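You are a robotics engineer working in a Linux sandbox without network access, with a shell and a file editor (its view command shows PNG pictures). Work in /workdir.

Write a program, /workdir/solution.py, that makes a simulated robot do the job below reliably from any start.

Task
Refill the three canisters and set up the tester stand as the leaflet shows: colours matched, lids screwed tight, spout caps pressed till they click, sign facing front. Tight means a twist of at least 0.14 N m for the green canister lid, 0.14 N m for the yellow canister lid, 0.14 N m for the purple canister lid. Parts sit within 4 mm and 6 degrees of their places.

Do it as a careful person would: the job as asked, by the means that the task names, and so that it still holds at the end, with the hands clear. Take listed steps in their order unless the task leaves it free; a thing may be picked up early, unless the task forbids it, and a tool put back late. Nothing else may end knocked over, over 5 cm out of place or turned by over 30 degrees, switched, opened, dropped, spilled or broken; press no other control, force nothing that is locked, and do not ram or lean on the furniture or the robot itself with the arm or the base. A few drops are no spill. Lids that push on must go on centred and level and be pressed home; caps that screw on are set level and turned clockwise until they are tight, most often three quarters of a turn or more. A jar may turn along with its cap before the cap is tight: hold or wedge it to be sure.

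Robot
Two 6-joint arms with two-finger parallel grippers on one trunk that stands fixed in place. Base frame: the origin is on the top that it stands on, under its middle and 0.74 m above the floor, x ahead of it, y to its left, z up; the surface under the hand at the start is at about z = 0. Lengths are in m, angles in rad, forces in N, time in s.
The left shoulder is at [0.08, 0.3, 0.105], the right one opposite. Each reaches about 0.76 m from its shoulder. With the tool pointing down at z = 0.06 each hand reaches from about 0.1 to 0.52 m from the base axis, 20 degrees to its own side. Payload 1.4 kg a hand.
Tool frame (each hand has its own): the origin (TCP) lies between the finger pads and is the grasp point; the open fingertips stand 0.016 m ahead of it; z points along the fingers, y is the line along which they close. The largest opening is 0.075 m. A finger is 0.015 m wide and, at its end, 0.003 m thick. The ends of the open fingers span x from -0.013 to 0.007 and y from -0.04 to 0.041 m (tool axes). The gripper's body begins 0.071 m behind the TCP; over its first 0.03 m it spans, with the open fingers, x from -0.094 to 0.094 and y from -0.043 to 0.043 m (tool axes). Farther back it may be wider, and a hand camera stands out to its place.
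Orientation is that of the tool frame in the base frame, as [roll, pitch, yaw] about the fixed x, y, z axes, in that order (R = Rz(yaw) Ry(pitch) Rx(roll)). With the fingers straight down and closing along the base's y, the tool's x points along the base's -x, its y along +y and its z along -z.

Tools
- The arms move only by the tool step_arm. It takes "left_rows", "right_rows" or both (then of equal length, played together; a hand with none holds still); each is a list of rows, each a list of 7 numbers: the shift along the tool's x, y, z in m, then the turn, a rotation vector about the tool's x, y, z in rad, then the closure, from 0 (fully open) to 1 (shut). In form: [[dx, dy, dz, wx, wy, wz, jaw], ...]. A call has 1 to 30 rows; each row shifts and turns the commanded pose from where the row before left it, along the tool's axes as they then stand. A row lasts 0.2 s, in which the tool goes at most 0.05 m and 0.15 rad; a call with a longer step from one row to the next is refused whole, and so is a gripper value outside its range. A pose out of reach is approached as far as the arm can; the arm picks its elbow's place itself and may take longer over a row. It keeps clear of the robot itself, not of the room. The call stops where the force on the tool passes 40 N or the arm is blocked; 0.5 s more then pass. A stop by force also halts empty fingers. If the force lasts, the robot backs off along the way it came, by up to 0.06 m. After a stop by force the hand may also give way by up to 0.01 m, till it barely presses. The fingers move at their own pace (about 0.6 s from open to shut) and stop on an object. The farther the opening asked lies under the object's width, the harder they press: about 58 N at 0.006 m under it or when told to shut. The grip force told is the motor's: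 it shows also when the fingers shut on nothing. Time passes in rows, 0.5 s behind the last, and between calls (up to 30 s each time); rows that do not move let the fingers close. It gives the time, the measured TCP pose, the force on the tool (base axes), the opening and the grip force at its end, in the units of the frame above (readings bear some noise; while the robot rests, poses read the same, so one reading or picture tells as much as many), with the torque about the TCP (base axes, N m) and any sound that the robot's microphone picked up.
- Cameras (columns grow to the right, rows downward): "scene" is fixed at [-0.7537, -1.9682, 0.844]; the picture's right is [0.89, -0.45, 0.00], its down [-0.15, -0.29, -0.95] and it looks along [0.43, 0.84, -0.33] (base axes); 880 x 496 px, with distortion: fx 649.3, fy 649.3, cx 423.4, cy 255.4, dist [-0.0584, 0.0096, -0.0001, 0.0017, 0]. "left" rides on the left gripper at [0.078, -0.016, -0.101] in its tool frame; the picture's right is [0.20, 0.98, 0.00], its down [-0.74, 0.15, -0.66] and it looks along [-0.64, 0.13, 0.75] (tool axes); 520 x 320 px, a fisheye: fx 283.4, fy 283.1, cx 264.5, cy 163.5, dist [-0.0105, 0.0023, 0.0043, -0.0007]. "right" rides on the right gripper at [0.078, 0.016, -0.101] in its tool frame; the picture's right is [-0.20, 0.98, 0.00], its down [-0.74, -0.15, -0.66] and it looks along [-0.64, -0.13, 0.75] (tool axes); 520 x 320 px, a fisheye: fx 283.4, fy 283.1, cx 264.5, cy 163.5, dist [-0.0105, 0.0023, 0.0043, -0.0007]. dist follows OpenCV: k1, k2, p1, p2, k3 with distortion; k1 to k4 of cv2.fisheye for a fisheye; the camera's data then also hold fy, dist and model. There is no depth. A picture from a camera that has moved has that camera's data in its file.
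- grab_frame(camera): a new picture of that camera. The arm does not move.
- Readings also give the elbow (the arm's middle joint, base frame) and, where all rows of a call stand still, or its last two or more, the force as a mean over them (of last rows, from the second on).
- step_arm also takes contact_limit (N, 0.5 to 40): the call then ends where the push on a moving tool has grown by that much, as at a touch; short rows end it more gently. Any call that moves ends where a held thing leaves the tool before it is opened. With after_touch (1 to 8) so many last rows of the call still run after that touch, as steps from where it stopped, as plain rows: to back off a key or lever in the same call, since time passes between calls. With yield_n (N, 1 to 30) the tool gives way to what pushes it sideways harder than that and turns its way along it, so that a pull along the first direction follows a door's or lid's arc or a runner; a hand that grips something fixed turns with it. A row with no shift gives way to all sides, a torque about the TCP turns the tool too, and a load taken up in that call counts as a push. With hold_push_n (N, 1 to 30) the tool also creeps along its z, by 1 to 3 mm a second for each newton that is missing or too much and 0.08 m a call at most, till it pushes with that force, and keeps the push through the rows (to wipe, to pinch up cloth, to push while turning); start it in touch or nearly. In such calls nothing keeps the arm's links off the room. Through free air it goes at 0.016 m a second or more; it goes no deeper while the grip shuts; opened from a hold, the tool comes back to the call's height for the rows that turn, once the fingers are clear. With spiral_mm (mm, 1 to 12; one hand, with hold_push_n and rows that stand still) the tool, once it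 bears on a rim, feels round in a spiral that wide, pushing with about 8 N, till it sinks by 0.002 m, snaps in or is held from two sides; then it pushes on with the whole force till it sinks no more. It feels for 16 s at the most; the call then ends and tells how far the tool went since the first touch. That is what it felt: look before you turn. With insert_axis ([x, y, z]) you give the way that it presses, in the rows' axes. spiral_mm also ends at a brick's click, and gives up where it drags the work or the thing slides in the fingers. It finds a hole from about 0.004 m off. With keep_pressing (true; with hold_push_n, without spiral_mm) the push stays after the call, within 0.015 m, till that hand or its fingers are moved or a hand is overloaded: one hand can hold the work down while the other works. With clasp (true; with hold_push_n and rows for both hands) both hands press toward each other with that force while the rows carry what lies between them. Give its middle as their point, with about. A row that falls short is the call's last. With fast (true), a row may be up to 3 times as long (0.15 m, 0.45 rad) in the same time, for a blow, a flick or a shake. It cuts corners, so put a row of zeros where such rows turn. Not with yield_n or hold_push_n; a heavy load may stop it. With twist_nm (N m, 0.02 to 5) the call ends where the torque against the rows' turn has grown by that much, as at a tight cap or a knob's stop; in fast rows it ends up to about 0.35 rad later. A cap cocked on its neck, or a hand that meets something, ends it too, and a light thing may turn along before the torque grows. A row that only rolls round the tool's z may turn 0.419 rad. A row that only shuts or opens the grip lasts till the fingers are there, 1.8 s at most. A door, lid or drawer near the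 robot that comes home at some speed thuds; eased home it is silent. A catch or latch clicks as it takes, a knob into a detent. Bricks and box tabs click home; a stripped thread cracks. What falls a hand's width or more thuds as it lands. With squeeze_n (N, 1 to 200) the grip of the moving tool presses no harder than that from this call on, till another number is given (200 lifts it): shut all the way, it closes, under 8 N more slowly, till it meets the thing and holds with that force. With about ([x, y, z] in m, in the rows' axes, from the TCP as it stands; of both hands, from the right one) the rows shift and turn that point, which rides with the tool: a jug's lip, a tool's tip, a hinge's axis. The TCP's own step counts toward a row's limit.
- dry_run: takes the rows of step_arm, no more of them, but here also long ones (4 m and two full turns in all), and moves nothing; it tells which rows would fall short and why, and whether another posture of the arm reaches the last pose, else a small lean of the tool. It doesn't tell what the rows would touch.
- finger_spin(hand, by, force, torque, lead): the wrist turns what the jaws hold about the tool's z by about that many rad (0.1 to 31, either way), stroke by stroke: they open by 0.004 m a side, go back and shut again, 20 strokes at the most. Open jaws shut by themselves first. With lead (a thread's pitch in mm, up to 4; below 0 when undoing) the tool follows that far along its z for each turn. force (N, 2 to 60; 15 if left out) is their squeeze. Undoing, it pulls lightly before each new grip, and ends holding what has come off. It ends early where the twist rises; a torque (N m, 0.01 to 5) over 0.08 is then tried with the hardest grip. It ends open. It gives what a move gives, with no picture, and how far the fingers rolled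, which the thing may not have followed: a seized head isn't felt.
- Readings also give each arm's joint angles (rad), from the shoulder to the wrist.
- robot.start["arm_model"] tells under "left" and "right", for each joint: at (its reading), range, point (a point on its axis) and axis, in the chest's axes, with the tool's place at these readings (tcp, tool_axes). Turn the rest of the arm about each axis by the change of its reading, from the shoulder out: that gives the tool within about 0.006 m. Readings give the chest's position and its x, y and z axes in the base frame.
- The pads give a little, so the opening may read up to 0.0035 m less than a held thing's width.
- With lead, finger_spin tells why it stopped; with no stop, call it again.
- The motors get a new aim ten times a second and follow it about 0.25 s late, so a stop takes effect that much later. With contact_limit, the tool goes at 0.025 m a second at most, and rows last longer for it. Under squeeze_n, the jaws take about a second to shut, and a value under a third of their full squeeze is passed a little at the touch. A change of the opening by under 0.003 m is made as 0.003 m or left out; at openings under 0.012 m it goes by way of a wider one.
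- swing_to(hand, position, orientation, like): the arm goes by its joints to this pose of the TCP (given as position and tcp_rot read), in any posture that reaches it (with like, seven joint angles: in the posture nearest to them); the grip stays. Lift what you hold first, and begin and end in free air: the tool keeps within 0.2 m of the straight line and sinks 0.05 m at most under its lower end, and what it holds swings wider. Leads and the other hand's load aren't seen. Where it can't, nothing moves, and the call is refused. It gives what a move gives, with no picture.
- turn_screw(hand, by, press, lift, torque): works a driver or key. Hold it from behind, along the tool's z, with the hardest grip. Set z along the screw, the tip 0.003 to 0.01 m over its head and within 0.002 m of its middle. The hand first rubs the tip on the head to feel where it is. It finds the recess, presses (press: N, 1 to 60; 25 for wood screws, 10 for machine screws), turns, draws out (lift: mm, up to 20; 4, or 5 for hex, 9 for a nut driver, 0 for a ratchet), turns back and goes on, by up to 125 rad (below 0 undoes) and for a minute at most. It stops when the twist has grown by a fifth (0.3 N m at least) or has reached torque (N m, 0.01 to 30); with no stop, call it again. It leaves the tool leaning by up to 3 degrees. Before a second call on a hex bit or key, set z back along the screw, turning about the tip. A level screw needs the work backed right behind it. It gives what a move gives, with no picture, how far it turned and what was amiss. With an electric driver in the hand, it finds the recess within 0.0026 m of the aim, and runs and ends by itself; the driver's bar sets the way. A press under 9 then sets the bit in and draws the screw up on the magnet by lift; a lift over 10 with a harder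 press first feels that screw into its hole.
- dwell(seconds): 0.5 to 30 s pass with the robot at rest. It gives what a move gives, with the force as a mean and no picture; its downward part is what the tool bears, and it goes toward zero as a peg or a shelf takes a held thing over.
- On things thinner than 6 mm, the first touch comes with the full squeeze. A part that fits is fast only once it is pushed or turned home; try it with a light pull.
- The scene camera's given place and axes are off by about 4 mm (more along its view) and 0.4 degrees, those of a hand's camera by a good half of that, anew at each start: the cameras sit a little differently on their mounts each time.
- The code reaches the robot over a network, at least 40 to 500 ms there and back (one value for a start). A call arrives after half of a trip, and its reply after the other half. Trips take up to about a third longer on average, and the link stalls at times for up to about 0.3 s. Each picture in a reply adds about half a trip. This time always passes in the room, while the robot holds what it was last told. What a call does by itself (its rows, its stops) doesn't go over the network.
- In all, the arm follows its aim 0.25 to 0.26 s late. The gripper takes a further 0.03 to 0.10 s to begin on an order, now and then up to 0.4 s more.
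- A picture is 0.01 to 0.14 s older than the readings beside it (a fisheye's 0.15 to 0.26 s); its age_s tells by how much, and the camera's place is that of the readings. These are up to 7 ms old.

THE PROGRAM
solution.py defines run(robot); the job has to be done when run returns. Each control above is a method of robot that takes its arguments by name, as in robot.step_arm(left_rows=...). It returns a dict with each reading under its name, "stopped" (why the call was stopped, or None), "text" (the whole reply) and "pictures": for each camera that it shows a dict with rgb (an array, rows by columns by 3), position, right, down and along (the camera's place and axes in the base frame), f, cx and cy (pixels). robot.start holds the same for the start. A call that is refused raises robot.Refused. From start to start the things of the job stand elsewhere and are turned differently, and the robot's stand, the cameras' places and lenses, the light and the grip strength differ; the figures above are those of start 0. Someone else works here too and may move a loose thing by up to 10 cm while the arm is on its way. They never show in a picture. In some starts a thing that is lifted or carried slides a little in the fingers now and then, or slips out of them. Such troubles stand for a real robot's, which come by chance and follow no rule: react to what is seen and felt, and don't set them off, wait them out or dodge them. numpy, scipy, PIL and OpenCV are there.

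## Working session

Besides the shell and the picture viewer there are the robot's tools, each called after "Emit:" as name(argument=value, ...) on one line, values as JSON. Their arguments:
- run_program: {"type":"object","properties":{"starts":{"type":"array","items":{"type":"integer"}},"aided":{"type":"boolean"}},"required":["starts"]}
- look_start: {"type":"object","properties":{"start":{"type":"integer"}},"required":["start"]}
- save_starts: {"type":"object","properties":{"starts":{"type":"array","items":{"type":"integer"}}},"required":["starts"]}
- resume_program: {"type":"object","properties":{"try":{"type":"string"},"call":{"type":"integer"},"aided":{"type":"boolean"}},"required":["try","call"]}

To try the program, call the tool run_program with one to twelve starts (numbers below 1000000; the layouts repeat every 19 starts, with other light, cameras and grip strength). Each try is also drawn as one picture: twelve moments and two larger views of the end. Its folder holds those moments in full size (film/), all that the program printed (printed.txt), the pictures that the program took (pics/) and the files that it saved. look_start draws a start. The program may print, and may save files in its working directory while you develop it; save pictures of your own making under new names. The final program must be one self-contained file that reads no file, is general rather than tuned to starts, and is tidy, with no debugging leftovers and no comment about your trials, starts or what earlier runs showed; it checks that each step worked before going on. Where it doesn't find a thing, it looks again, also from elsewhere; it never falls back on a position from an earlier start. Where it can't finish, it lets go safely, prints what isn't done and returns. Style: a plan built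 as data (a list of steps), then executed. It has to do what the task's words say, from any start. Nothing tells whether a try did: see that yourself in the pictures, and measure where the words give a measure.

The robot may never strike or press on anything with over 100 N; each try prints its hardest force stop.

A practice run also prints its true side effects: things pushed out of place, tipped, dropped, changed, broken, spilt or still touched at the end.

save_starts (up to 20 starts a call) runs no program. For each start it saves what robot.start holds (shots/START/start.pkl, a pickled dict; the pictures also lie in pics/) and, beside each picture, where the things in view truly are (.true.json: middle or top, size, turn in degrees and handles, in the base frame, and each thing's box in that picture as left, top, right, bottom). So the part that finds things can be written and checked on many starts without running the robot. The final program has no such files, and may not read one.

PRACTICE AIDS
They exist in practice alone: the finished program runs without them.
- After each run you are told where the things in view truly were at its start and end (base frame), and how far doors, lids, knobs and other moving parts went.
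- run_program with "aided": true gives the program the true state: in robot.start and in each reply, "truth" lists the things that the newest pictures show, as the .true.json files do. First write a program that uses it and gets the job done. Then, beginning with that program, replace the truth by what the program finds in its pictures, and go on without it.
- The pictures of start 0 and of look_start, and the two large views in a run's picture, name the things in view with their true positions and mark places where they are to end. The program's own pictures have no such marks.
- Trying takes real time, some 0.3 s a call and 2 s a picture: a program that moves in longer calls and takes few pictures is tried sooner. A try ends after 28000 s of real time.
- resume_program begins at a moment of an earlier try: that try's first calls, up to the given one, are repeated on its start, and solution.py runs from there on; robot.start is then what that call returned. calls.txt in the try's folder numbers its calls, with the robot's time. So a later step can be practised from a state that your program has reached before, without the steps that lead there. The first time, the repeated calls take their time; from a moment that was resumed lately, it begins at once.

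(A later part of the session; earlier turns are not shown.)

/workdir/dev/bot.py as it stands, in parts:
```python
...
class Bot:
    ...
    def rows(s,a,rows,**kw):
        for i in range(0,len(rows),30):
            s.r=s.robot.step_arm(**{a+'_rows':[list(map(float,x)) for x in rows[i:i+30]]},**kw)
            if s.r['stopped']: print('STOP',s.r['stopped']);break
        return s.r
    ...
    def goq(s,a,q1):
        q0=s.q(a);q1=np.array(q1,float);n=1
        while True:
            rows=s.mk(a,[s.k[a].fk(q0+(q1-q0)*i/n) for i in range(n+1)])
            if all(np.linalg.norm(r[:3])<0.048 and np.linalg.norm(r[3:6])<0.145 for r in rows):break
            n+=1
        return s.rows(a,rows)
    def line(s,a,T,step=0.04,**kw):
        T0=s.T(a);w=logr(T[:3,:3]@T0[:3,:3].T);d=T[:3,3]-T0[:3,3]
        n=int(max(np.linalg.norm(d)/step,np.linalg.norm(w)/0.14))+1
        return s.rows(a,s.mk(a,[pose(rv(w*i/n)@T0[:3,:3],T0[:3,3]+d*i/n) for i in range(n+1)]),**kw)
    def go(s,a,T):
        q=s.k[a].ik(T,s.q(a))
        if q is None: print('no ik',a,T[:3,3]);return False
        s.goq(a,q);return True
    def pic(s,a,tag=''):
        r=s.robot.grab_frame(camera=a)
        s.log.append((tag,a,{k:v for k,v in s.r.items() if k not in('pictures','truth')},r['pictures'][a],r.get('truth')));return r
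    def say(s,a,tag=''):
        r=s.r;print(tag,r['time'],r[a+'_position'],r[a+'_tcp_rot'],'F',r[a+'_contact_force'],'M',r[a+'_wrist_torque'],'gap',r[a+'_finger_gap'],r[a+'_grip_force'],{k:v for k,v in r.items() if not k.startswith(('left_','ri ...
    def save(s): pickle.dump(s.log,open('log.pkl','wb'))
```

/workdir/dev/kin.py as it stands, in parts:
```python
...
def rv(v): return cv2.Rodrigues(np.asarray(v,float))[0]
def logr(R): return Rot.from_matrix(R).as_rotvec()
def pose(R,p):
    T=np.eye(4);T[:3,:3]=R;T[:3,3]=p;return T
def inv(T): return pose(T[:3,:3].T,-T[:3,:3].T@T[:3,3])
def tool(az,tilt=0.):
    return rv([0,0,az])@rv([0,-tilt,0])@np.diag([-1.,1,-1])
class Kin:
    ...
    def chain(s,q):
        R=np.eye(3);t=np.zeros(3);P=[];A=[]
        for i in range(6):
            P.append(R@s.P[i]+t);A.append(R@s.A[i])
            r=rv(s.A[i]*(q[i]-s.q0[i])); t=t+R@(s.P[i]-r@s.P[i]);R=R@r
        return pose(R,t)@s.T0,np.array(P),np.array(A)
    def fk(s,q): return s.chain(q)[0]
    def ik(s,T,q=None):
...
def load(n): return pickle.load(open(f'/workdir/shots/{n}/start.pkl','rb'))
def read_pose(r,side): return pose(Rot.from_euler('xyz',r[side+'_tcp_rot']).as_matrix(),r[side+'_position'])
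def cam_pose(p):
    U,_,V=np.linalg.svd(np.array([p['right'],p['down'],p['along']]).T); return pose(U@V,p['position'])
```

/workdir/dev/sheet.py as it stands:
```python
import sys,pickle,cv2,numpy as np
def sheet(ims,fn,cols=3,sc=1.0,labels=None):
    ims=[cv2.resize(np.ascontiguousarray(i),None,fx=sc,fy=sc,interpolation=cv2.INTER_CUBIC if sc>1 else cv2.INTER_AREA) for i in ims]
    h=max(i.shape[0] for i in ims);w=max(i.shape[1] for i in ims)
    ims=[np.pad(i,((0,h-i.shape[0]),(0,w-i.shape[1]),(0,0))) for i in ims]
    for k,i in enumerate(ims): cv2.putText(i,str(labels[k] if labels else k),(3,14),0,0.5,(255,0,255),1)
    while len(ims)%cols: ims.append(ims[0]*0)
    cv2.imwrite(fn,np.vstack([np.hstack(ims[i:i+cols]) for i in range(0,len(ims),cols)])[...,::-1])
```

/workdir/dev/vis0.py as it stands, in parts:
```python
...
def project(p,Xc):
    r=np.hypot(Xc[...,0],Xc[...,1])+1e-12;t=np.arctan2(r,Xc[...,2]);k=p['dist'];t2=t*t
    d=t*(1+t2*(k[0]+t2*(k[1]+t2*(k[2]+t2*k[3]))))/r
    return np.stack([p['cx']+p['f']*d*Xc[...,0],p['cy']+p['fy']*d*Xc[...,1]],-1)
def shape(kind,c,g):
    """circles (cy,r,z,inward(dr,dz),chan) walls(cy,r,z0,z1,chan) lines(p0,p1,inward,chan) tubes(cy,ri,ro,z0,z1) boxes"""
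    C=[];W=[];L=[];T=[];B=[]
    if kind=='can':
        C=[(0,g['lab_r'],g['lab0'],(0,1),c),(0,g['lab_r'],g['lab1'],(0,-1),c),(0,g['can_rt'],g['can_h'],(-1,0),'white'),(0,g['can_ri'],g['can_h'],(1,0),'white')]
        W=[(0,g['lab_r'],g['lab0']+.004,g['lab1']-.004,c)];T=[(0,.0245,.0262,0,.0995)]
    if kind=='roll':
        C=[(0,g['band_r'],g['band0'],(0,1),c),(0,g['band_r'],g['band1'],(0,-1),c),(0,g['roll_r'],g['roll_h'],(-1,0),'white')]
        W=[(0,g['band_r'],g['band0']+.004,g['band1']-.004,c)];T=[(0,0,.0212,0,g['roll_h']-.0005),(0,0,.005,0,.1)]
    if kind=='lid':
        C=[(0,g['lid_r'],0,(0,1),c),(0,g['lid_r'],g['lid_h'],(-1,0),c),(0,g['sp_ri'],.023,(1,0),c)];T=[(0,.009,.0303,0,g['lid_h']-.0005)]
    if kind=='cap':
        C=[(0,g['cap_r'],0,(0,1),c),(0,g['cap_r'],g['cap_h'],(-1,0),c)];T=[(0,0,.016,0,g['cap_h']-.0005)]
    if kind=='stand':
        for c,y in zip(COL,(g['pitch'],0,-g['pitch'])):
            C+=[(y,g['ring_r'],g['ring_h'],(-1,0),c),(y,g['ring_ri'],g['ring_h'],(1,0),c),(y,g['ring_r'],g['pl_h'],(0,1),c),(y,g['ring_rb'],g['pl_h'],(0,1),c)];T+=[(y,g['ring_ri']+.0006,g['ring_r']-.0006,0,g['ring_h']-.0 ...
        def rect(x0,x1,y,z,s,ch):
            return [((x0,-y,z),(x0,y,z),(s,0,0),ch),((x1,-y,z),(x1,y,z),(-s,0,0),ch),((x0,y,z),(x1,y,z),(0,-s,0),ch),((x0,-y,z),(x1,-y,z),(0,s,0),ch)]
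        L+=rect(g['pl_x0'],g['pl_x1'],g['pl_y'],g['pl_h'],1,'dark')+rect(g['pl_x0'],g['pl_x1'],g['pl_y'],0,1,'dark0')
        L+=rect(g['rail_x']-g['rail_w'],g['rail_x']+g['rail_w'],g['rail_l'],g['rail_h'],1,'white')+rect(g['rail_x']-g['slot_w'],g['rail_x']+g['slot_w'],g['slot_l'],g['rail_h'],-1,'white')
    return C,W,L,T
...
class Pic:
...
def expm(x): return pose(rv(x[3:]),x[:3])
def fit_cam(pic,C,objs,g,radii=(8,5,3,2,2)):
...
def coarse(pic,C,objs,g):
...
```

View /workdir/pics/a.png

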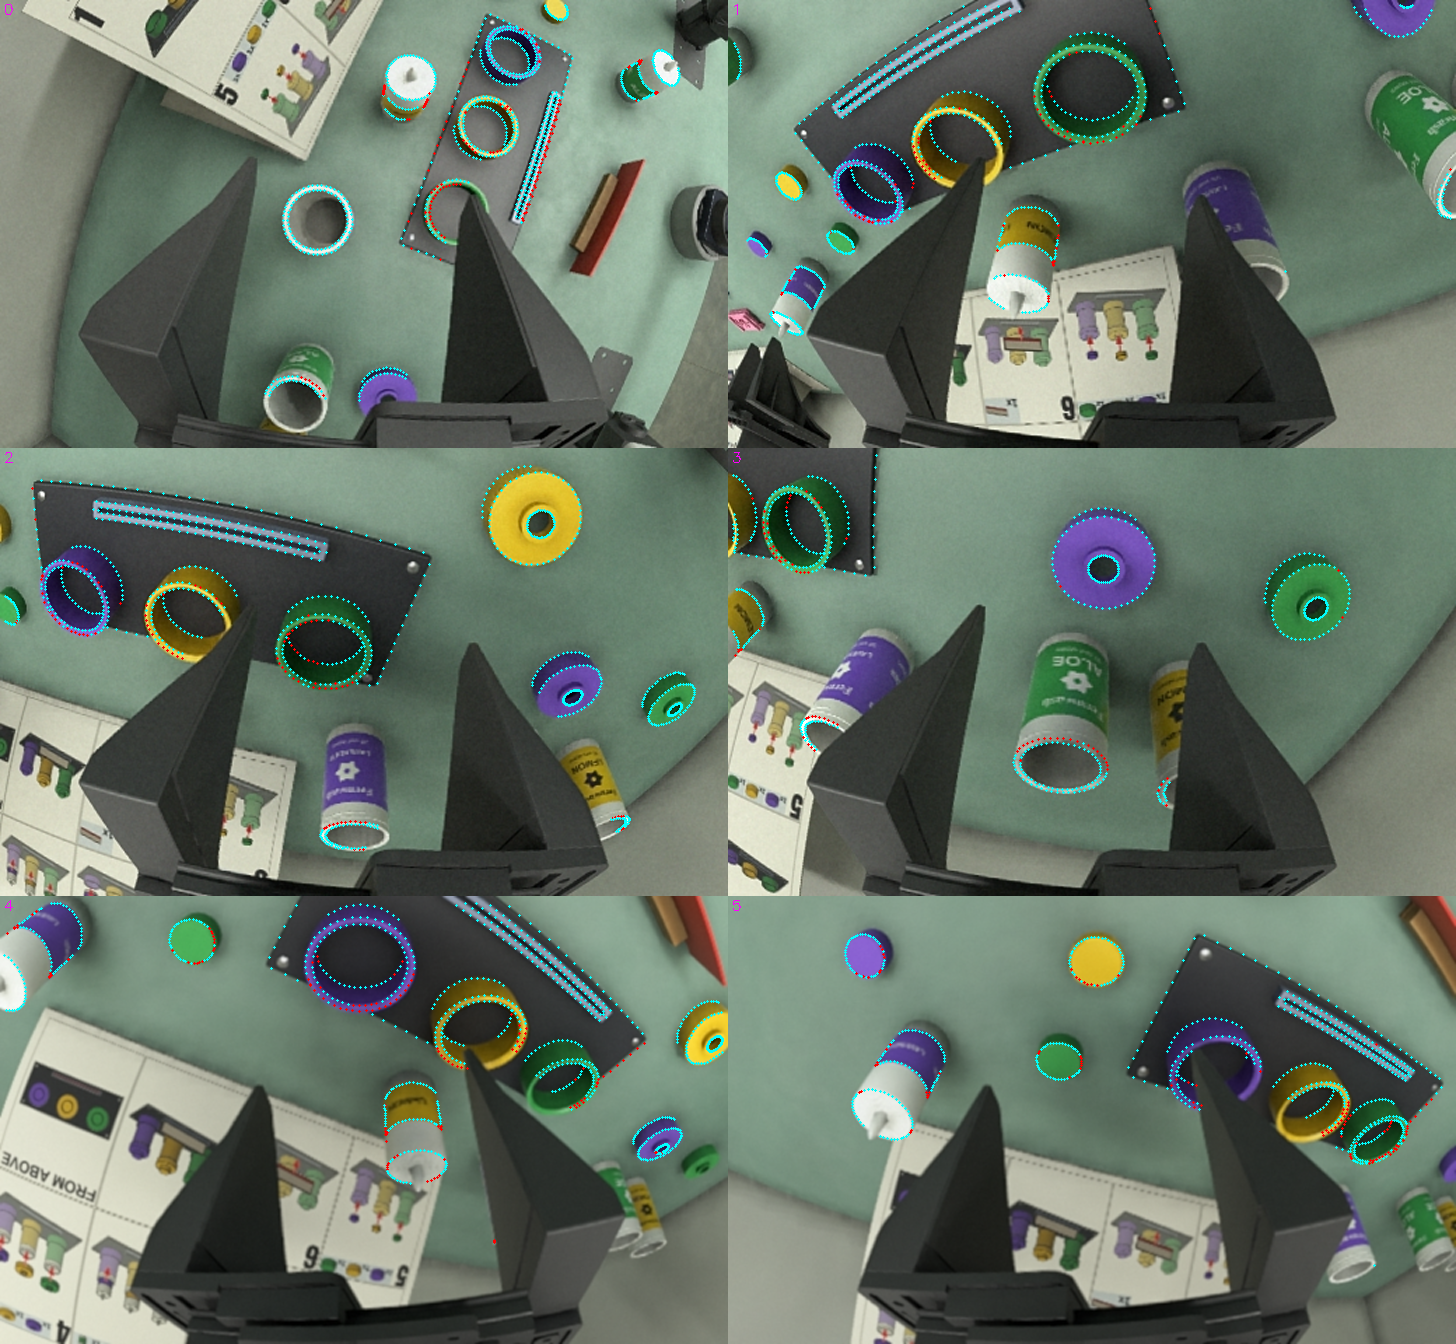

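```bash
cd /workdir/dev; sed -i "s/T=\[(0,.0245,.0262,0,.0995)\]/T=[(0,g['can_ri']+.0006,g['lab_r']-.0006,0,.099)]/; s/T=\[(0,0,.0212,/T=[(0,0,g['band_r']-.0006,/; s/T=\[(0,.009,.0303,/T=[(0,.0095,g['lid_r']-.0006,/; s/T=\[(0,0,.016,/T=[(0,0,g['cap_r']-.0005,/" vis0.py; python3 ba.py | tail -4
cat > errm.py <<'EOF'
from vis0 import *
from scipy.optimize import least_squares
np.set_printoptions(precision=2,suppress=True,linewidth=170)
L=pickle.load(open('../runs/004_start5/log.pkl','rb'));st=L[0][1];L=L[1:]
Cs,objs,g=pickle.load(open('ba.pkl','rb'))
for side in('left','right'):
    k=Kin(st,side);M=inv(read_pose(st,side))@cam_pose(st['pictures'][side]);print(side)
    prev=None
    for i,l in enumerate(L):
        if l[1]!=side or i in(23,22):continue
        q=np.array(l[2][side+'_joint angles'])[J]
        q1=k.ik(read_pose(l[2],side),q);q2=k.ik(Cs[i]@inv(M),q)
        k.lim=k.lim*0+[-9,9];q2=k.ik(Cs[i]@inv(M),q)
        print(i,q,'read-ik',np.degrees(q1-q),'true-read',np.degrees(q2-q1),'dir',np.sign(q-prev).astype(int) if prev is not None else '', (Cs[i]@inv(M))[:3,3]*1e3-np.array(l[2][side+'_position'])*1e3);prev=q
EOF
python3 errm.py | sed 's/read-ik \[[^]]*\]//'
```

```text
2 19859 21360 22963 0.1898968841212526 bias 0.17492600867673064
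{'can_r': 27.0, 'can_ri': 23.37, 'can_rt': 27.31, 'can_h': 99.6, 'lab0': 11.6, 'lab1': 80.87, 'lab_r': 26.4, 'roll_r': 21.49, 'roll_h': 81.55, 'band0': 16.08, 'band1': 53.82, 'band_r': 21.74, 'lid_r': 30.61, 'lid_h': 16.73, 'sp_r': 12.0, 'sp_ri': 8.85, 'cap_r': 16.0, 'cap_h': 12.41, 'ring_r': 31.97, 'ring_ri': 27.64, 'ring_rb': 27.73, 'ring_h': 28.49, 'pitch': 95.03, 'pl_h': 5.91, 'pl_x1': 39.15, 'pl_x0': -77.55, 'pl_y': 144.41, 'rail_x': -66.02, 'rail_w': 5.97, 'rail_l': 79.65, 'rail_h': 15.28, 'slot_w': 1.87, 'slot_l': 75.45}
[0.3361 0.0299] [0. 0. 0.]
[[-0.2, 0.1], [0.1, 0.0], [0.1, 0.0], [0.2, -0.4], [-0.1, 0.1], [-0.3, -0.0], [-0.0, -0.0], [-0.2, 0.1], [0.2, 0.3], [0.2, 0.0], [-0.2, -0.1], [0.1, -0.1], [-2.9, 7.9]]
left
0 [-0.    0.13  1.33  1.37  0.94  1.89]  true-read [ 0.33  0.25  0.91  0.76 -1.21 -1.87] dir  [-5.8  -4.66 -4.62]
1 [0.59 0.11 1.35 1.35 0.93 1.9 ]  true-read [-0.68  0.35  1.06  1.52 -1.27 -3.05] dir [ 1 -1  1 -1 -1  1] [-4.66  4.65 -6.98]
2 [1.2  0.08 1.37 1.33 0.93 1.91]  true-read [-0.64  0.48  0.52  2.67 -1.02 -3.04] dir [ 1 -1  1 -1  1  1] [-1.77  8.49 -6.81]
3 [ 1.22 -0.28  1.57  1.4   1.57  0.02]  true-read [-2.62  0.29  1.59  1.03 -1.22 -4.96] dir [ 1 -1  1  1  1 -1] [ 7.55  9.98 -9.9 ]
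4 [ 0.7  -0.3   1.59  1.41  1.58 -0.01]  true-read [-2.49  0.78  0.86  0.9  -1.39 -4.63] dir [-1 -1  1  1  1 -1] [ 3.01  9.35 -7.8 ]
5 [ 0.69  0.08  1.38  1.34  2.19 -1.9 ]  true-read [-0.66  1.75 -0.76  0.45 -0.66 -3.21] dir [-1  1 -1 -1  1 -1] [ 6.35 -2.5  -7.82]
6 [ 0.01  0.11  1.32  1.35  2.2  -1.9 ]  true-read [-0.24  2.14 -1.65  1.19 -1.28 -2.38] dir [-1  1 -1  1  1 -1] [ 7.74 -1.52 -8.1 ]
7 [-0.59  0.1   1.35  1.35  2.21 -1.9 ]  true-read [ 0.63  3.22 -2.69  2.44 -1.25 -1.44] dir [-1 -1  1  0  1  1] [ 12.09   0.03 -10.42]
8 [-0.01 -0.3   1.57  1.42  1.58  0.  ]  true-read [-1.81  1.29  0.21  0.95 -1.75 -3.59] dir [ 1 -1  1  1 -1  1] [-1.16  4.68 -6.58]
9 [0.56 0.25 1.45 1.34 1.56 0.  ]  true-read [-1.51  1.84 -1.2   1.81 -0.7  -3.59] dir [ 1  1 -1 -1 -1 -1] [ 3.16  8.6  -3.92]
10 [0.6  0.28 1.38 1.37 1.66 0.75]  true-read [-1.59  0.79 -0.04  1.63 -0.99 -3.39] dir [ 1  1 -1  1  1  1] [-1.6  11.08 -3.6 ]
11 [ 0.68  0.28  1.38  1.37  1.48 -0.73]  true-read [-1.41  2.2  -1.54  1.91 -0.17 -3.22] dir [ 1  1  1  0 -1 -1] [ 6.31  7.24 -5.51]
12 [ 0.71  0.15  1.6   1.35  1.56 -0.02]  true-read [-1.97  1.58 -0.46  1.45 -0.64 -3.99] dir [ 1 -1  1 -1  1  1] [ 4.32 10.3  -4.37]
13 [0.67 0.04 1.72 1.35 1.61 0.8 ]  true-read [-1.71  0.54  0.65  1.08 -0.84 -3.78] dir [-1 -1  1 -1  1  1] [-2.09 10.69 -3.81]
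14 [0.9  0.05 1.71 1.34 1.58 0.02]  true-read [-2.28  1.26  0.06  1.25 -0.38 -4.17] dir [ 1  1 -1 -1 -1 -1] [ 6.19 11.4  -4.48]
15 [-0.1   0.03  1.74  1.33  1.57  0.  ]  true-read [-1.1   1.69 -0.72  1.22 -1.14 -3.08] dir [-1 -1  1 -1 -1 -1] [-1.65  3.62 -3.17]
right
16 [0.   0.13 1.32 1.38 0.94 1.88]  true-read [ 0.57 -0.6  -0.55 -0.07  1.35 -2.4 ] dir  [-3.02  1.4   3.38]
17 [0.6  0.09 1.37 1.32 0.92 1.91]  true-read [ 1.38  0.06 -0.84 -0.55  2.25 -1.66] dir [ 1 -1  1 -1 -1  1] [-2.36  4.07 -0.01]
18 [1.2  0.09 1.35 1.35 0.93 1.91]  true-read [ 2.03 -0.66  2.16 -3.1   3.27 -1.47] dir [ 1  1 -1  1  1 -1] [ -5.86   3.21 -10.78]
19 [ 1.2  -0.27  1.56  1.41  1.57  0.01]  true-read [ 4.78 -0.18  0.02 -0.18  4.3   1.04] dir [ 1 -1  1  1  1 -1] [-7.15  2.99  1.13]
20 [ 0.71 -0.3   1.6   1.4   1.58  0.  ]  true-read [ 4.28 -0.95  0.03 -0.03  3.73  0.82] dir [-1 -1  1 -1  1 -1] [-5.76  3.42  3.67]
21 [ 0.69  0.08  1.39  1.33  2.19 -1.91]  true-read [ 3.14 -0.85  0.35  0.77  3.27 -0.16] dir [-1  1 -1 -1  1 -1] [-9.04  9.49  9.22]
24 [ 0.   -0.29  1.58  1.39  1.58 -0.01]  true-read [ 2.06 -1.03 -0.46  0.59  2.02 -0.68] dir [-1 -1  1  1 -1  1] [-4.13  1.69  5.44]
25 [0.7  0.34 1.31 1.35 1.56 0.01]  true-read [ 2.19 -0.58  0.09 -0.42  2.41 -0.69] dir [ 1  1 -1 -1 -1  1] [-3.04  5.05  2.95]
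26 [ 0.84  0.34  1.33  1.36  1.47 -0.75]  true-read [ 1.79 -0.82  0.69 -0.65  2.54 -0.86] dir [ 1 -1  1  1 -1 -1] [-1.99  2.48  2.58]
27 [0.68 0.34 1.31 1.39 1.66 0.74]  true-read [ 2.22  0.07 -0.75  0.09  1.97 -0.79] dir [-1  1 -1  1  1  1] [-3.53  6.63  2.36]
28 [0.82 0.34 1.36 1.4  1.6  0.47]  true-read [ 2.23  0.01 -0.54 -0.13  2.42 -0.42] dir [ 1 -1  1  1 -1 -1] [-2.75  5.22  1.58]
29 [0.52 0.13 1.62 1.35 1.58 0.02]  true-read [ 2.23 -1.05  0.51 -0.5   2.12 -0.42] dir [-1 -1  1 -1 -1 -1] [-2.52  3.27  2.5 ]
30 [ 0.09  0.19  1.52  1.33  1.57 -0.01]  true-read [ 1.33 -1.23  0.54 -0.38  1.53 -1.25] dir [-1  1 -1 -1 -1 -1] [-1.44  1.43  3.77]
```

```bash
cd /workdir/dev; cat > errm.py <<'EOF'
from vis0 import *
np.set_printoptions(precision=2,suppress=True,linewidth=190)
L=pickle.load(open('../runs/004_start5/log.pkl','rb'));st=L[0][1];L=L[1:]
Cs,objs,g=pickle.load(open('ba.pkl','rb'))
for side in('left','right'):
    k=Kin(st,side);M=inv(read_pose(st,side))@cam_pose(st['pictures'][side]);print(side)
    data=[]
    for i,l in enumerate(L):
        if l[1]!=side or i in(23,22,7,18):continue
        q=np.array(l[2][side+'_joint angles'])[J];Tr=cam_pose(l[3])@inv(M);Tt=Cs[i]@inv(M)
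        e=np.r_[Tt[:3,3]-Tr[:3,3],logr(Tt[:3,:3]@Tr[:3,:3].T)];data.append((q,e))
        print(i,Tr[:3,3],'base',e[:3]*1e3,np.degrees(e[3:]),'tool',Tr[:3,:3].T@e[:3]*1e3,np.degrees(Tr[:3,:3].T@e[3:]),'fk-read',(k.fk(q)[:3,3]-Tr[:3,3])*1e3)
    def cols(q,names):
        T,P,A=k.chain(q);p=T[:3,3];R=T[:3,:3];Jm=np.vstack([np.cross(A,p-P).T,A.T]);o=[]
        for n in names:
            if n=='off':o.append(Jm)
            if n=='gain':o.append(Jm*(q-k.q0))
            if n=='mount':o.append(np.block([[R,0*R],[0*R,R]]))
            if n=='base':o.append(np.block([[np.eye(3),np.cross(np.eye(3),p-P[0]).T],[np.zeros((3,3)),np.eye(3)]]))
            if n=='sag':
                o.append(Jm[:,1:5]*np.array([np.cross(A[j],p-P[j])[2] for j in range(1,5)]))
            if n=='rotfield':o.append(np.vstack([np.zeros((3,9)),np.kron(np.eye(3),p-[.3,0,.2])]))
            if n=='posfield':o.append(np.vstack([np.kron(np.eye(3),p-[.3,0,.2]),np.zeros((3,9))]))
            if n=='sin':o.append(np.hstack([Jm*np.sin(q),Jm*np.cos(q)]))
        return np.hstack(o)
    for names in(['off'],['off','mount'],['off','mount','base'],['off','mount','base','sag'],['off','mount','base','gain'],['off','mount','base','gain','sag'],['off','mount','base','rotfield'],['off','mount','base','rotfield','posfield'],['off','mount','base','sin']):
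        W=np.array([1,1,1,.2,.2,.2]);A=np.vstack([cols(q,names)*W[:,None] for q,e in data]);b=np.concatenate([e*W for q,e in data])
        x=np.linalg.solve(A.T@A+1e-5*np.eye(A.shape[1]),A.T@b);r=(b-A@x).reshape(-1,6)/W
        print(names,A.shape,'rms',r[:,:3].std(0)*1e3,np.degrees(r[:,3:].std(0)))
        if names in(['off','mount','base'],):print(x*1e3)
EOF
python3 errm.py
```

```text
left
0 [0.42 0.17 0.29] base [-4.41 -1.65 -4.59] [-0.59  0.84 -2.07] tool [-2.15  5.23  3.36] [-2.02  0.62  0.93] fk-read [ 1.5   2.7  -0.47]
1 [ 0.28 -0.01  0.29] base [-2.23  6.73 -7.13] [ 0.29  1.17 -1.78] tool [-8.52  5.17  1.26] [-2.05  0.33  0.55] fk-read [ 1.94  2.03 -0.3 ]
2 [ 0.06 -0.08  0.29] base [ 1.11  8.67 -6.44] [ 1.66  0.77 -1.61] tool [-8.13  7.2   0.26] [-2.43 -0.13  0.08] fk-read [ 2.96 -0.09  0.67]
3 [0.14 0.08 0.25] base [ 4.66  9.96 -9.2 ] [ 2.89  0.47 -2.43] tool [10.92  7.88  4.92] [0.54 2.86 2.45] fk-read [-2.98 -0.12  0.71]
4 [0.23 0.16 0.24] base [ 1.55  8.66 -7.18] [ 1.9   1.66 -2.49] tool [7.08 7.5  4.75] [0.72 2.45 2.45] fk-read [-1.34 -0.96  1.08]
5 [0.42 0.17 0.28] base [ 3.97  1.05 -8.73] [ 2.28  2.54 -2.04] tool [-2.57  0.18  9.29] [ 1.38 -1.06  3.58] fk-read [-2.33  3.59 -1.  ]
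6 [0.43 0.43 0.29] base [ 5.28  0.45 -8.72] [-0.53  3.16 -2.16] tool [-4.59  3.58  8.38] [ 0.97 -1.69  3.34] fk-read [-2.77  2.12 -0.11]
8 [0.28 0.3  0.25] base [-0.74  5.47 -6.37] [-0.12  2.42 -2.23] tool [3.37 5.44 5.48] [1.05 2.41 1.99] fk-read [0.72 0.86 0.55]
9 [0.33 0.13 0.14] base [ 0.57 10.74 -3.4 ] [ 0.84  2.35 -2.  ] tool [5.54 9.42 2.78] [0.74 2.46 1.91] fk-read [-2.41  1.82  0.94]
10 [0.33 0.1  0.15] base [-1.18 11.59 -3.86] [ 0.88  2.58 -2.07] tool [-0.06 11.68  3.79] [-0.96  2.44  2.21] fk-read [ 0.3   0.21 -0.42]
11 [0.33 0.1  0.15] base [ 3.81  7.81 -5.04] [ 1.34  1.85 -1.85] tool [7.77 4.89 4.05] [1.87 1.58 1.62] fk-read [-2.55  0.86  0.64]
12 [0.27 0.12 0.14] base [ 2.8  10.35 -4.35] [ 1.14  2.27 -1.99] tool [4.92 9.65 4.06] [0.73 2.48 1.94] fk-read [-1.81 -0.21 -0.14]
13 [0.25 0.12 0.14] base [-1.91 10.44 -3.68] [ 0.88  2.34 -2.27] tool [ 0.64 10.6   3.65] [-1.07  2.2   2.33] fk-read [ 0.21 -0.01 -0.03]
14 [0.22 0.1  0.14] base [ 4.35 11.44 -4.34] [ 1.82  1.93 -1.87] tool [ 6.21 10.62  4.18] [0.41 2.61 1.88] fk-read [-1.65  0.17  0.34]
15 [0.3  0.33 0.14] base [-1.12  3.   -3.15] [-1.29  2.03 -2.26] tool [0.93 3.11 3.11] [1.16 2.16 2.21] fk-read [ 0.81 -0.28  0.13]
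['off'] (90, 6) rms [2.64 3.25 1.31] [0.5  0.48 0.26]
['off', 'mount'] (90, 12) rms [1.42 2.29 1.37] [0.41 0.24 0.21]
['off', 'mount', 'base'] (90, 18) rms [0.68 0.88 0.77] [0.17 0.11 0.19]
[ -2.86   7.7    2.01  38.31 -23.09 -19.93  -0.03   3.76   0.7   -2.66   2.38  19.76   8.55   2.52  -3.71   2.04 -10.82   2.86]
['off', 'mount', 'base', 'sag'] (90, 22) rms [0.66 0.9  0.73] [0.16 0.11 0.18]
['off', 'mount', 'base', 'gain'] (90, 24) rms [0.66 0.77 0.77] [0.16 0.11 0.17]
['off', 'mount', 'base', 'gain', 'sag'] (90, 28) rms [0.66 0.76 0.73] [0.14 0.12 0.16]
['off', 'mount', 'base', 'rotfield'] (90, 27) rms [0.73 0.85 0.72] [0.11 0.06 0.14]
['off', 'mount', 'base', 'rotfield', 'posfield'] (90, 36) rms [0.57 0.85 0.57] [0.09 0.06 0.14]
['off', 'mount', 'base', 'sin'] (90, 30) rms [0.57 0.68 0.75] [0.17 0.09 0.18]
right
16 [ 0.42 -0.17  0.28] base [-2.4   1.07  3.6 ] [-1.9  -2.57  1.98] tool [ 2.82 -2.12 -2.72] [-0.94 -0.95 -3.52] fk-read [ 0.82 -0.53  0.32]
17 [0.28 0.01 0.29] base [-0.44  3.21  0.65] [-0.73 -3.33  1.68] tool [2.76 0.7  1.67] [-0.94 -1.51 -3.36] fk-read [ 2.05 -0.96  0.94]
19 [ 0.14 -0.08  0.25] base [-7.67  2.73  1.75] [-0.51 -3.3   1.86] tool [-0.5   8.14 -1.66] [ 2.14 -0.73 -3.09] fk-read [-0.44 -0.51  0.44]
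20 [ 0.23 -0.16  0.24] base [-6.7   3.19  3.41] [-1.47 -2.75  2.06] tool [ 1.28  6.71 -4.47] [ 1.76 -1.18 -3.08] fk-read [-0.94  0.04  0.01]
21 [ 0.42 -0.17  0.28] base [-9.68  8.09  9.14] [-2.51 -1.68  2.24] tool [ -4.07  -2.42 -14.84] [ 0.77  2.48 -2.72] fk-read [-0.45 -1.12  0.4 ]
24 [ 0.29 -0.3   0.25] base [-4.74  1.39  4.87] [-2.19 -0.89  1.7 ] tool [ 2.08  1.38 -6.47] [ 1.21 -0.9  -2.49] fk-read [-0.49 -0.13 -0.69]
25 [ 0.33 -0.07  0.15] base [-3.9   3.3   2.88] [-1.25 -2.32  2.42] tool [ 0.43  5.07 -2.91] [ 2.08 -0.94 -2.76] fk-read [-0.75 -2.13  0.31]
26 [ 0.31 -0.04  0.14] base [-2.09  1.59  2.79] [-0.91 -2.55  2.4 ] tool [-2.04  2.03 -2.52] [ 2.15  0.97 -2.75] fk-read [-0.1  -1.2   0.31]
27 [ 0.32 -0.07  0.15] base [-3.87  6.88  2.36] [-1.23 -1.71  2.8 ] tool [ 3.98  6.6  -2.91] [ 0.72 -1.79 -2.93] fk-read [0.06 0.47 0.12]
28 [ 0.28 -0.05  0.14] base [-3.03  5.12  1.15] [-1.11 -2.21  2.42] tool [ 1.03  5.84 -1.25] [ 1.66 -1.72 -2.51] fk-read [-0.49 -0.04 -0.26]
29 [ 0.3  -0.17  0.14] base [-3.11  3.99  3.43] [-1.2  -2.    2.74] tool [ 0.7   4.98 -3.49] [ 1.91 -1.2  -2.81] fk-read [-0.48  0.66  0.9 ]
30 [ 0.36 -0.27  0.15] base [-2.25  2.84  3.7 ] [-1.48 -1.15  2.69] tool [ 1.57  3.06 -3.87] [ 1.31 -0.99 -2.84] fk-read [-0.82  1.28 -0.4 ]
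['off'] (72, 6) rms [4.01 2.85 1.56] [0.41 0.4  0.17]
['off', 'mount'] (72, 12) rms [2.   1.59 1.54] [0.36 0.3  0.21]
['off', 'mount', 'base'] (72, 18) rms [0.9  0.71 0.37] [0.14 0.15 0.19]
[  5.8   17.91   1.33 -21.66  23.65 -18.26   2.41   2.33  -9.26   0.22   1.68 -18.36  -3.14   1.52  -4.69  -1.01 -20.22   5.8 ]
['off', 'mount', 'base', 'sag'] (72, 22) rms [0.88 0.72 0.24] [0.14 0.14 0.19]
['off', 'mount', 'base', 'gain'] (72, 24) rms [0.83 0.68 0.27] [0.13 0.15 0.19]
['off', 'mount', 'base', 'gain', 'sag'] (72, 28) rms [0.82 0.69 0.24] [0.13 0.15 0.19]
['off', 'mount', 'base', 'rotfield'] (72, 27) rms [0.85 0.69 0.43] [0.07 0.12 0.16]
['off', 'mount', 'base', 'rotfield', 'posfield'] (72, 36) rms [0.53 0.37 0.24] [0.07 0.11 0.16]
['off', 'mount', 'base', 'sin'] (72, 30) rms [0.81 0.66 0.25] [0.12 0.16 0.18]
```

```bash
cd /workdir/dev; sed -i "s/Tr=cam_pose(l\[3\])@inv(M);Tt/Tr=k.fk(q);Tt/; s/^        print(i,Tr/        0 and print(i,Tr/" errm.py; python3 errm.py
```

```text
left
['off'] (90, 6) rms [3.96 4.2  1.74] [0.56 0.48 0.3 ]
['off', 'mount'] (90, 12) rms [1.02 2.68 1.72] [0.44 0.18 0.18]
['off', 'mount', 'base'] (90, 18) rms [0.57 0.62 0.77] [0.17 0.13 0.14]
[ -2.6   10.36  -5.53  45.74 -23.25 -19.7    0.77   6.07   0.9   -3.77   3.94  19.43   9.8    0.16  -5.88   0.15 -14.22   2.6 ]
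['off', 'mount', 'base', 'sag'] (90, 22) rms [0.55 0.63 0.75] [0.15 0.13 0.14]
['off', 'mount', 'base', 'gain'] (90, 24) rms [0.6  0.57 0.76] [0.17 0.12 0.14]
['off', 'mount', 'base', 'gain', 'sag'] (90, 28) rms [0.58 0.6  0.74] [0.14 0.13 0.13]
['off', 'mount', 'base', 'rotfield'] (90, 27) rms [0.59 0.61 0.73] [0.14 0.11 0.12]
['off', 'mount', 'base', 'rotfield', 'posfield'] (90, 36) rms [0.47 0.6  0.62] [0.12 0.11 0.12]
['off', 'mount', 'base', 'sin'] (90, 30) rms [0.4  0.51 0.73] [0.18 0.12 0.14]
right
['off'] (72, 6) rms [3.37 2.67 1.62] [0.46 0.42 0.13]
['off', 'mount'] (72, 12) rms [1.97 1.77 1.69] [0.39 0.33 0.17]
['off', 'mount', 'base'] (72, 18) rms [0.78 0.68 0.35] [0.14 0.17 0.14]
[  6.47  19.89  -4.92 -16.69  22.61 -17.38   1.69   1.51  -7.76  -0.04   2.84 -17.44  -3.27   1.11  -4.6   -2.67 -21.9    6.47]
['off', 'mount', 'base', 'sag'] (72, 22) rms [0.76 0.69 0.3 ] [0.14 0.16 0.14]
['off', 'mount', 'base', 'gain'] (72, 24) rms [0.71 0.67 0.22] [0.13 0.17 0.15]
['off', 'mount', 'base', 'gain', 'sag'] (72, 28) rms [0.7  0.63 0.18] [0.12 0.18 0.14]
['off', 'mount', 'base', 'rotfield'] (72, 27) rms [0.77 0.65 0.37] [0.08 0.13 0.1 ]
['off', 'mount', 'base', 'rotfield', 'posfield'] (72, 36) rms [0.49 0.36 0.19] [0.08 0.12 0.1 ]
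['off', 'mount', 'base', 'sin'] (72, 30) rms [0.75 0.63 0.17] [0.11 0.19 0.12]
```

```bash
cd /workdir; cat > solution.py <<'EOF'
import sys; sys.path.insert(0,'/workdir/dev')
from bot import *
def run(robot):
    b=Bot(robot)
    try:
        for a in('left','right'):
            b.line(a,pose(b.T(a)[:3,:3]@rv([0,0.2,0]),b.T(a)[:3,3]+[0,0,0.05]))
            b.goq(a,[0,0.1,1.35,1.35,2.2,-1.9] if a=='left' else [0,0.1,1.35,1.35,0.93,1.9])
            for jaw in(0,0.2,0.4,0.6,0.8,1):
                b.jaw[a]=jaw;b.rows(a,[[0]*6+[jaw]]);b.say(a);b.pic(a,'jaw')
            b.jaw[a]=0
            b.goq(a,[0,-0.3,1.6,1.4,1.57,0])
        b.go('right',pose(tool(1.3,0.85),[0.27,-0.09,0.22]))
        for az,jaw in((0,0),(-0.9,0),(-1.75,0),(-1.75,1),(-2.5,1),(0,1),(1.0,1)):
            b.jaw['left']=jaw
            b.go('left',pose(tool(az,0),[0.27,0.13,0.15]));b.rows('left',[[0]*6+[jaw]]);b.pic('right','view');b.pic('scene','view')
    finally: b.save()
EOF
```

```text
(no output)
```

Emit:
run_program(starts=[5])

```text
start 5: the program ran to its end; ended at 81 s after 59 calls; force stops 0; side effects: none; picture: runs/005_start5/film.png
truly, at the start (base frame, m): green wipes canister middle [0.415, 0.334, 0.05], turned -91.0 degrees; green banded wipes roll middle [0.168, -0.121, 0.051], turned -60.0 degrees; yellow wipes canister middle [0.414, 0.424, 0.05], turned -52.0 degrees; yellow banded wipes roll middle [0.426, 0.036, 0.051], turned 80.0 degrees; purple wipes canister middle [0.452, 0.18, 0.05], turned -180.0 degrees; purple banded wipes roll middle [0.401, -0.269, 0.051], turned 162.0 degrees; tester sign middle [0.167, 0.059, 0.028], turned -100.0 degrees; green canister lid middle [0.305, 0.476, 0.012], turned -97.0 degrees; green spout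 cap middle [0.376, -0.166, 0.007], turned -164.0 degrees; yellow canister lid middle [0.207, 0.222, 0.012], turned -72.0 degrees; yellow spout cap middle [0.296, -0.166, 0.007], turned -12.0 degrees; purple canister lid middle [0.325, 0.333, 0.012], turned -84.0 degrees; purple spout cap middle [0.332, -0.317, 0.007], turned -108.0 degrees; black end cap middle [0.315, -0.525, 0.009], turned -98.0 degrees; tester stand leaflet middle [0.589, -0.08, 0.133], turned -91.0 degrees; slotted block middle [0.167, 0.059, 0.008], turned -100.0 degrees
truly, at the end (base frame, m): green wipes canister middle [0.415, 0.334, 0.05], turned -91.0 degrees; green banded wipes roll middle [0.168, -0.121, 0.051], turned -60.0 degrees; yellow wipes canister middle [0.414, 0.424, 0.05], turned -52.0 degrees; yellow banded wipes roll middle [0.426, 0.036, 0.051], turned 80.0 degrees; purple wipes canister middle [0.452, 0.18, 0.05], turned -180.0 degrees; tester sign middle [0.167, 0.059, 0.028], turned -100.0 degrees; green canister lid middle [0.305, 0.476, 0.012], turned -97.0 degrees; green spout cap middle [0.376, -0.166, 0.007], turned -164.0 degrees; yellow canister lid middle [0.207, 0.222, 0.012], turned -72.0 degrees; yellow spout cap middle [0.296, -0.166, 0.007], turned -12.0 degrees; purple canister lid middle [0.325, 0.333, 0.012], turned -84.0 degrees; purple spout cap middle [0.332, -0.317, 0.007], turned -108.0 degrees; slotted block middle [0.167, 0.059, 0.008], turned -100.0 degrees; tester stand leaflet middle [0.589, -0.08, 0.133], turned -91.0 degrees
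 6.3 [0.4209, 0.4313, 0.284] [2.976, -0.675, 1.407] F [-0.2, 0.2, -0.4] M [-0.03, -0.04, 0.01] gap 0.0749 0.0 {}
 8.3 [0.4209, 0.4313, 0.2841] [2.976, -0.675, 1.405] F [0.6, 0.4, 0.5] M [-0.05, 0.03, 0.02] gap 0.0601 0.0 {}
 10.3 [0.4211, 0.4313, 0.2842] [2.974, -0.675, 1.407] F [3.1, -1.2, 1.6] M [-0.09, 0.0, 0.04] gap 0.0449 0.0 {}
 12.3 [0.4209, 0.4315, 0.2844] [2.974, -0.677, 1.41] F [1.7, 0.0, -0.1] M [0.0, 0.03, 0.0] gap 0.03 0.0 {}
 14.4 [0.421, 0.4316, 0.2844] [2.976, -0.677, 1.407] F [-0.9, -1.0, -0.3] M [-0.04, 0.01, 0.0] gap 0.0148 0.1 {}
 16.5 [0.4214, 0.4316, 0.2849] [2.972, -0.679, 1.407] F [2.0, -0.3, 1.7] M [-0.07, -0.01, 0.02] gap 0.0 42.4 {}
 27.2 [0.4221, -0.1678, 0.2849] [2.976, -0.683, 1.422] F [2.1, -0.4, 2.3] M [-0.03, 0.03, -0.01] gap 0.0749 0.1 {}
 29.3 [0.4218, -0.1678, 0.2851] [2.976, -0.684, 1.419] F [1.7, -0.8, 2.6] M [-0.03, 0.03, 0.0] gap 0.0601 0.1 {}
 31.3 [0.4224, -0.1678, 0.2853] [2.976, -0.686, 1.416] F [2.4, -0.5, 1.9] M [0.0, -0.01, -0.01] gap 0.0449 0.0 {}
 33.3 [0.4226, -0.1681, 0.2855] [2.976, -0.687, 1.416] F [2.1, 0.5, 0.0] M [-0.02, 0.03, -0.02] gap 0.03 0.1 {}
 35.4 [0.4225, -0.168, 0.2856] [2.976, -0.69, 1.415] F [1.8, 0.4, 0.5] M [-0.03, 0.02, -0.01] gap 0.0148 0.1 {}
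 37.4 [0.4224, -0.1681, 0.2855] [2.977, -0.688, 1.413] F [-0.7, 0.6, -0.1] M [-0.01, 0.03, 0.0] gap 0.0 42.3 {}
```

```bash
cd /workdir/dev; python3 -c "
from sheet import *
L=pickle.load(open('../runs/005_start5/log.pkl','rb'))[1:]
V=[l for l in L if l[0]=='view' and l[1]=='right']
sheet([l[3]['rgb'][::-1,::-1] for l in V[:6]],'../pics/a.png',3,1)
sheet([L[i][3]['rgb'] for i in (0,2,5,6,8,11)],'../pics/b.png',3,1)
"
```

```text
(no output)
```

View /workdir/pics/a.png

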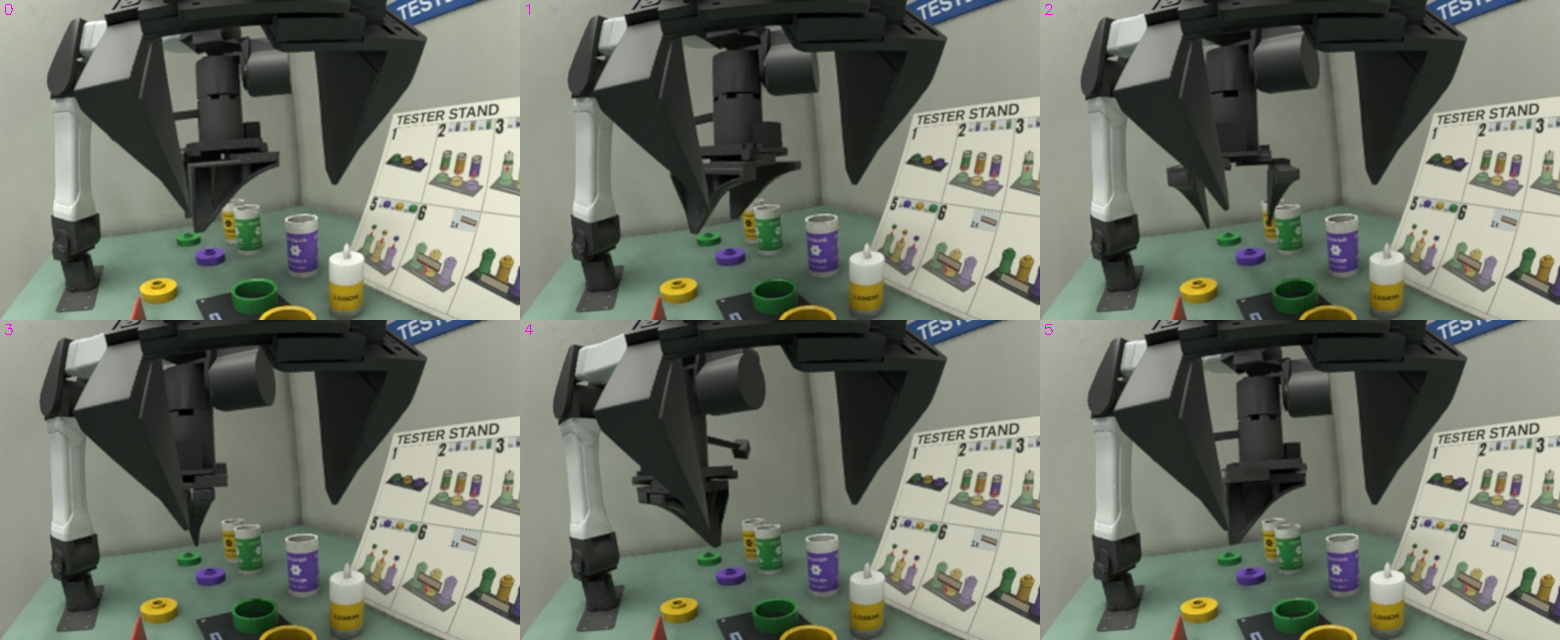

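View /workdir/pics/b.png

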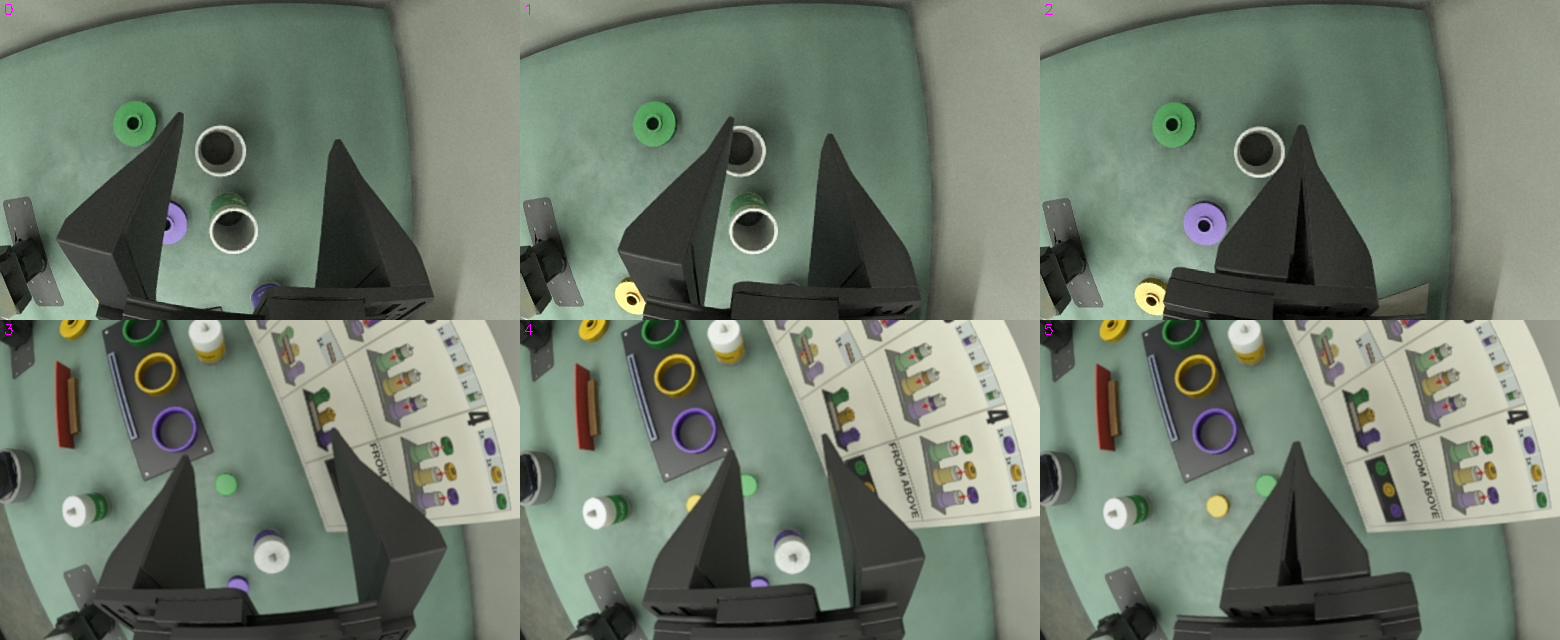

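```bash
cd /workdir/dev; cat > grip.py <<'EOF'
from vis0 import *
from sheet import *
L=pickle.load(open('../runs/005_start5/log.pkl','rb'));st=L[0][1];L=L[1:]
Cs,objs,g=pickle.load(open('ba.pkl','rb'))
V=[l for l in L if l[0]=='view' and l[1]=='right']
k=Kin(st,'left');x=np.array([-2.6,10.36,-5.53,45.74,-23.25,-19.7,0.77,6.07,0.9,-3.77,3.94,19.43,9.8,0.16,-5.88,0.15,-14.22,2.6])/1e3
def true(q):
    T=k.fk(q+x[:6])@expm(x[6:12]);p0=k.P[0];return pose(np.eye(3),p0+x[12:15])@pose(rv(x[15:]),[0,0,0])@pose(np.eye(3),-p0)@T
p=Pic(V[0][3],'right');import vis0
C=coarse(p,p.C,objs,g);C,a,b=fit_cam(p,C,objs,g,(12,8,8,5,3,2,2));print(a,b)
o=[]
for i,ax in((0,0),(5,0),(2,1),(3,1),(4,0),(6,0)):
    l=V[i];T=true(np.array(l[2]['left_joint angles'])[J]);M=inv(C)@T;print(i,inv(M)[:3,3].round(3))
    u=np.arange(-.13,.13,.0005);z=np.arange(-.28,.04,.0005);X=np.zeros((len(z),len(u),3));X[...,ax]=u;X[...,2]=z[:,None]
    uv=project(l[3],X@M[:3,:3].T+M[:3,3]).astype(np.float32);im=cv2.remap((255*(l[3]['rgb']/255)**.6).astype(np.uint8),uv[...,0],uv[...,1],cv2.INTER_CUBIC)
    for a in range(20,520,40):im[::4,a]=(255,0,0) if a==260 else (0,0,255)
    for a in range(0,640,40):im[a,::4]=(255,0,0) if a==560 else (0,0,255)
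    o.append(im)
sheet(o,'../pics/a.png',3)
EOF
python3 grip.py
```

```text
494 593
0 [ 0.046 -0.35  -0.078]
5 [ 0.04  -0.355 -0.081]
2 [-0.351  0.002 -0.09 ]
3 [-0.35   0.009 -0.087]
4 [-0.25   0.239 -0.09 ]
6 [ 0.317 -0.15  -0.08 ]
```

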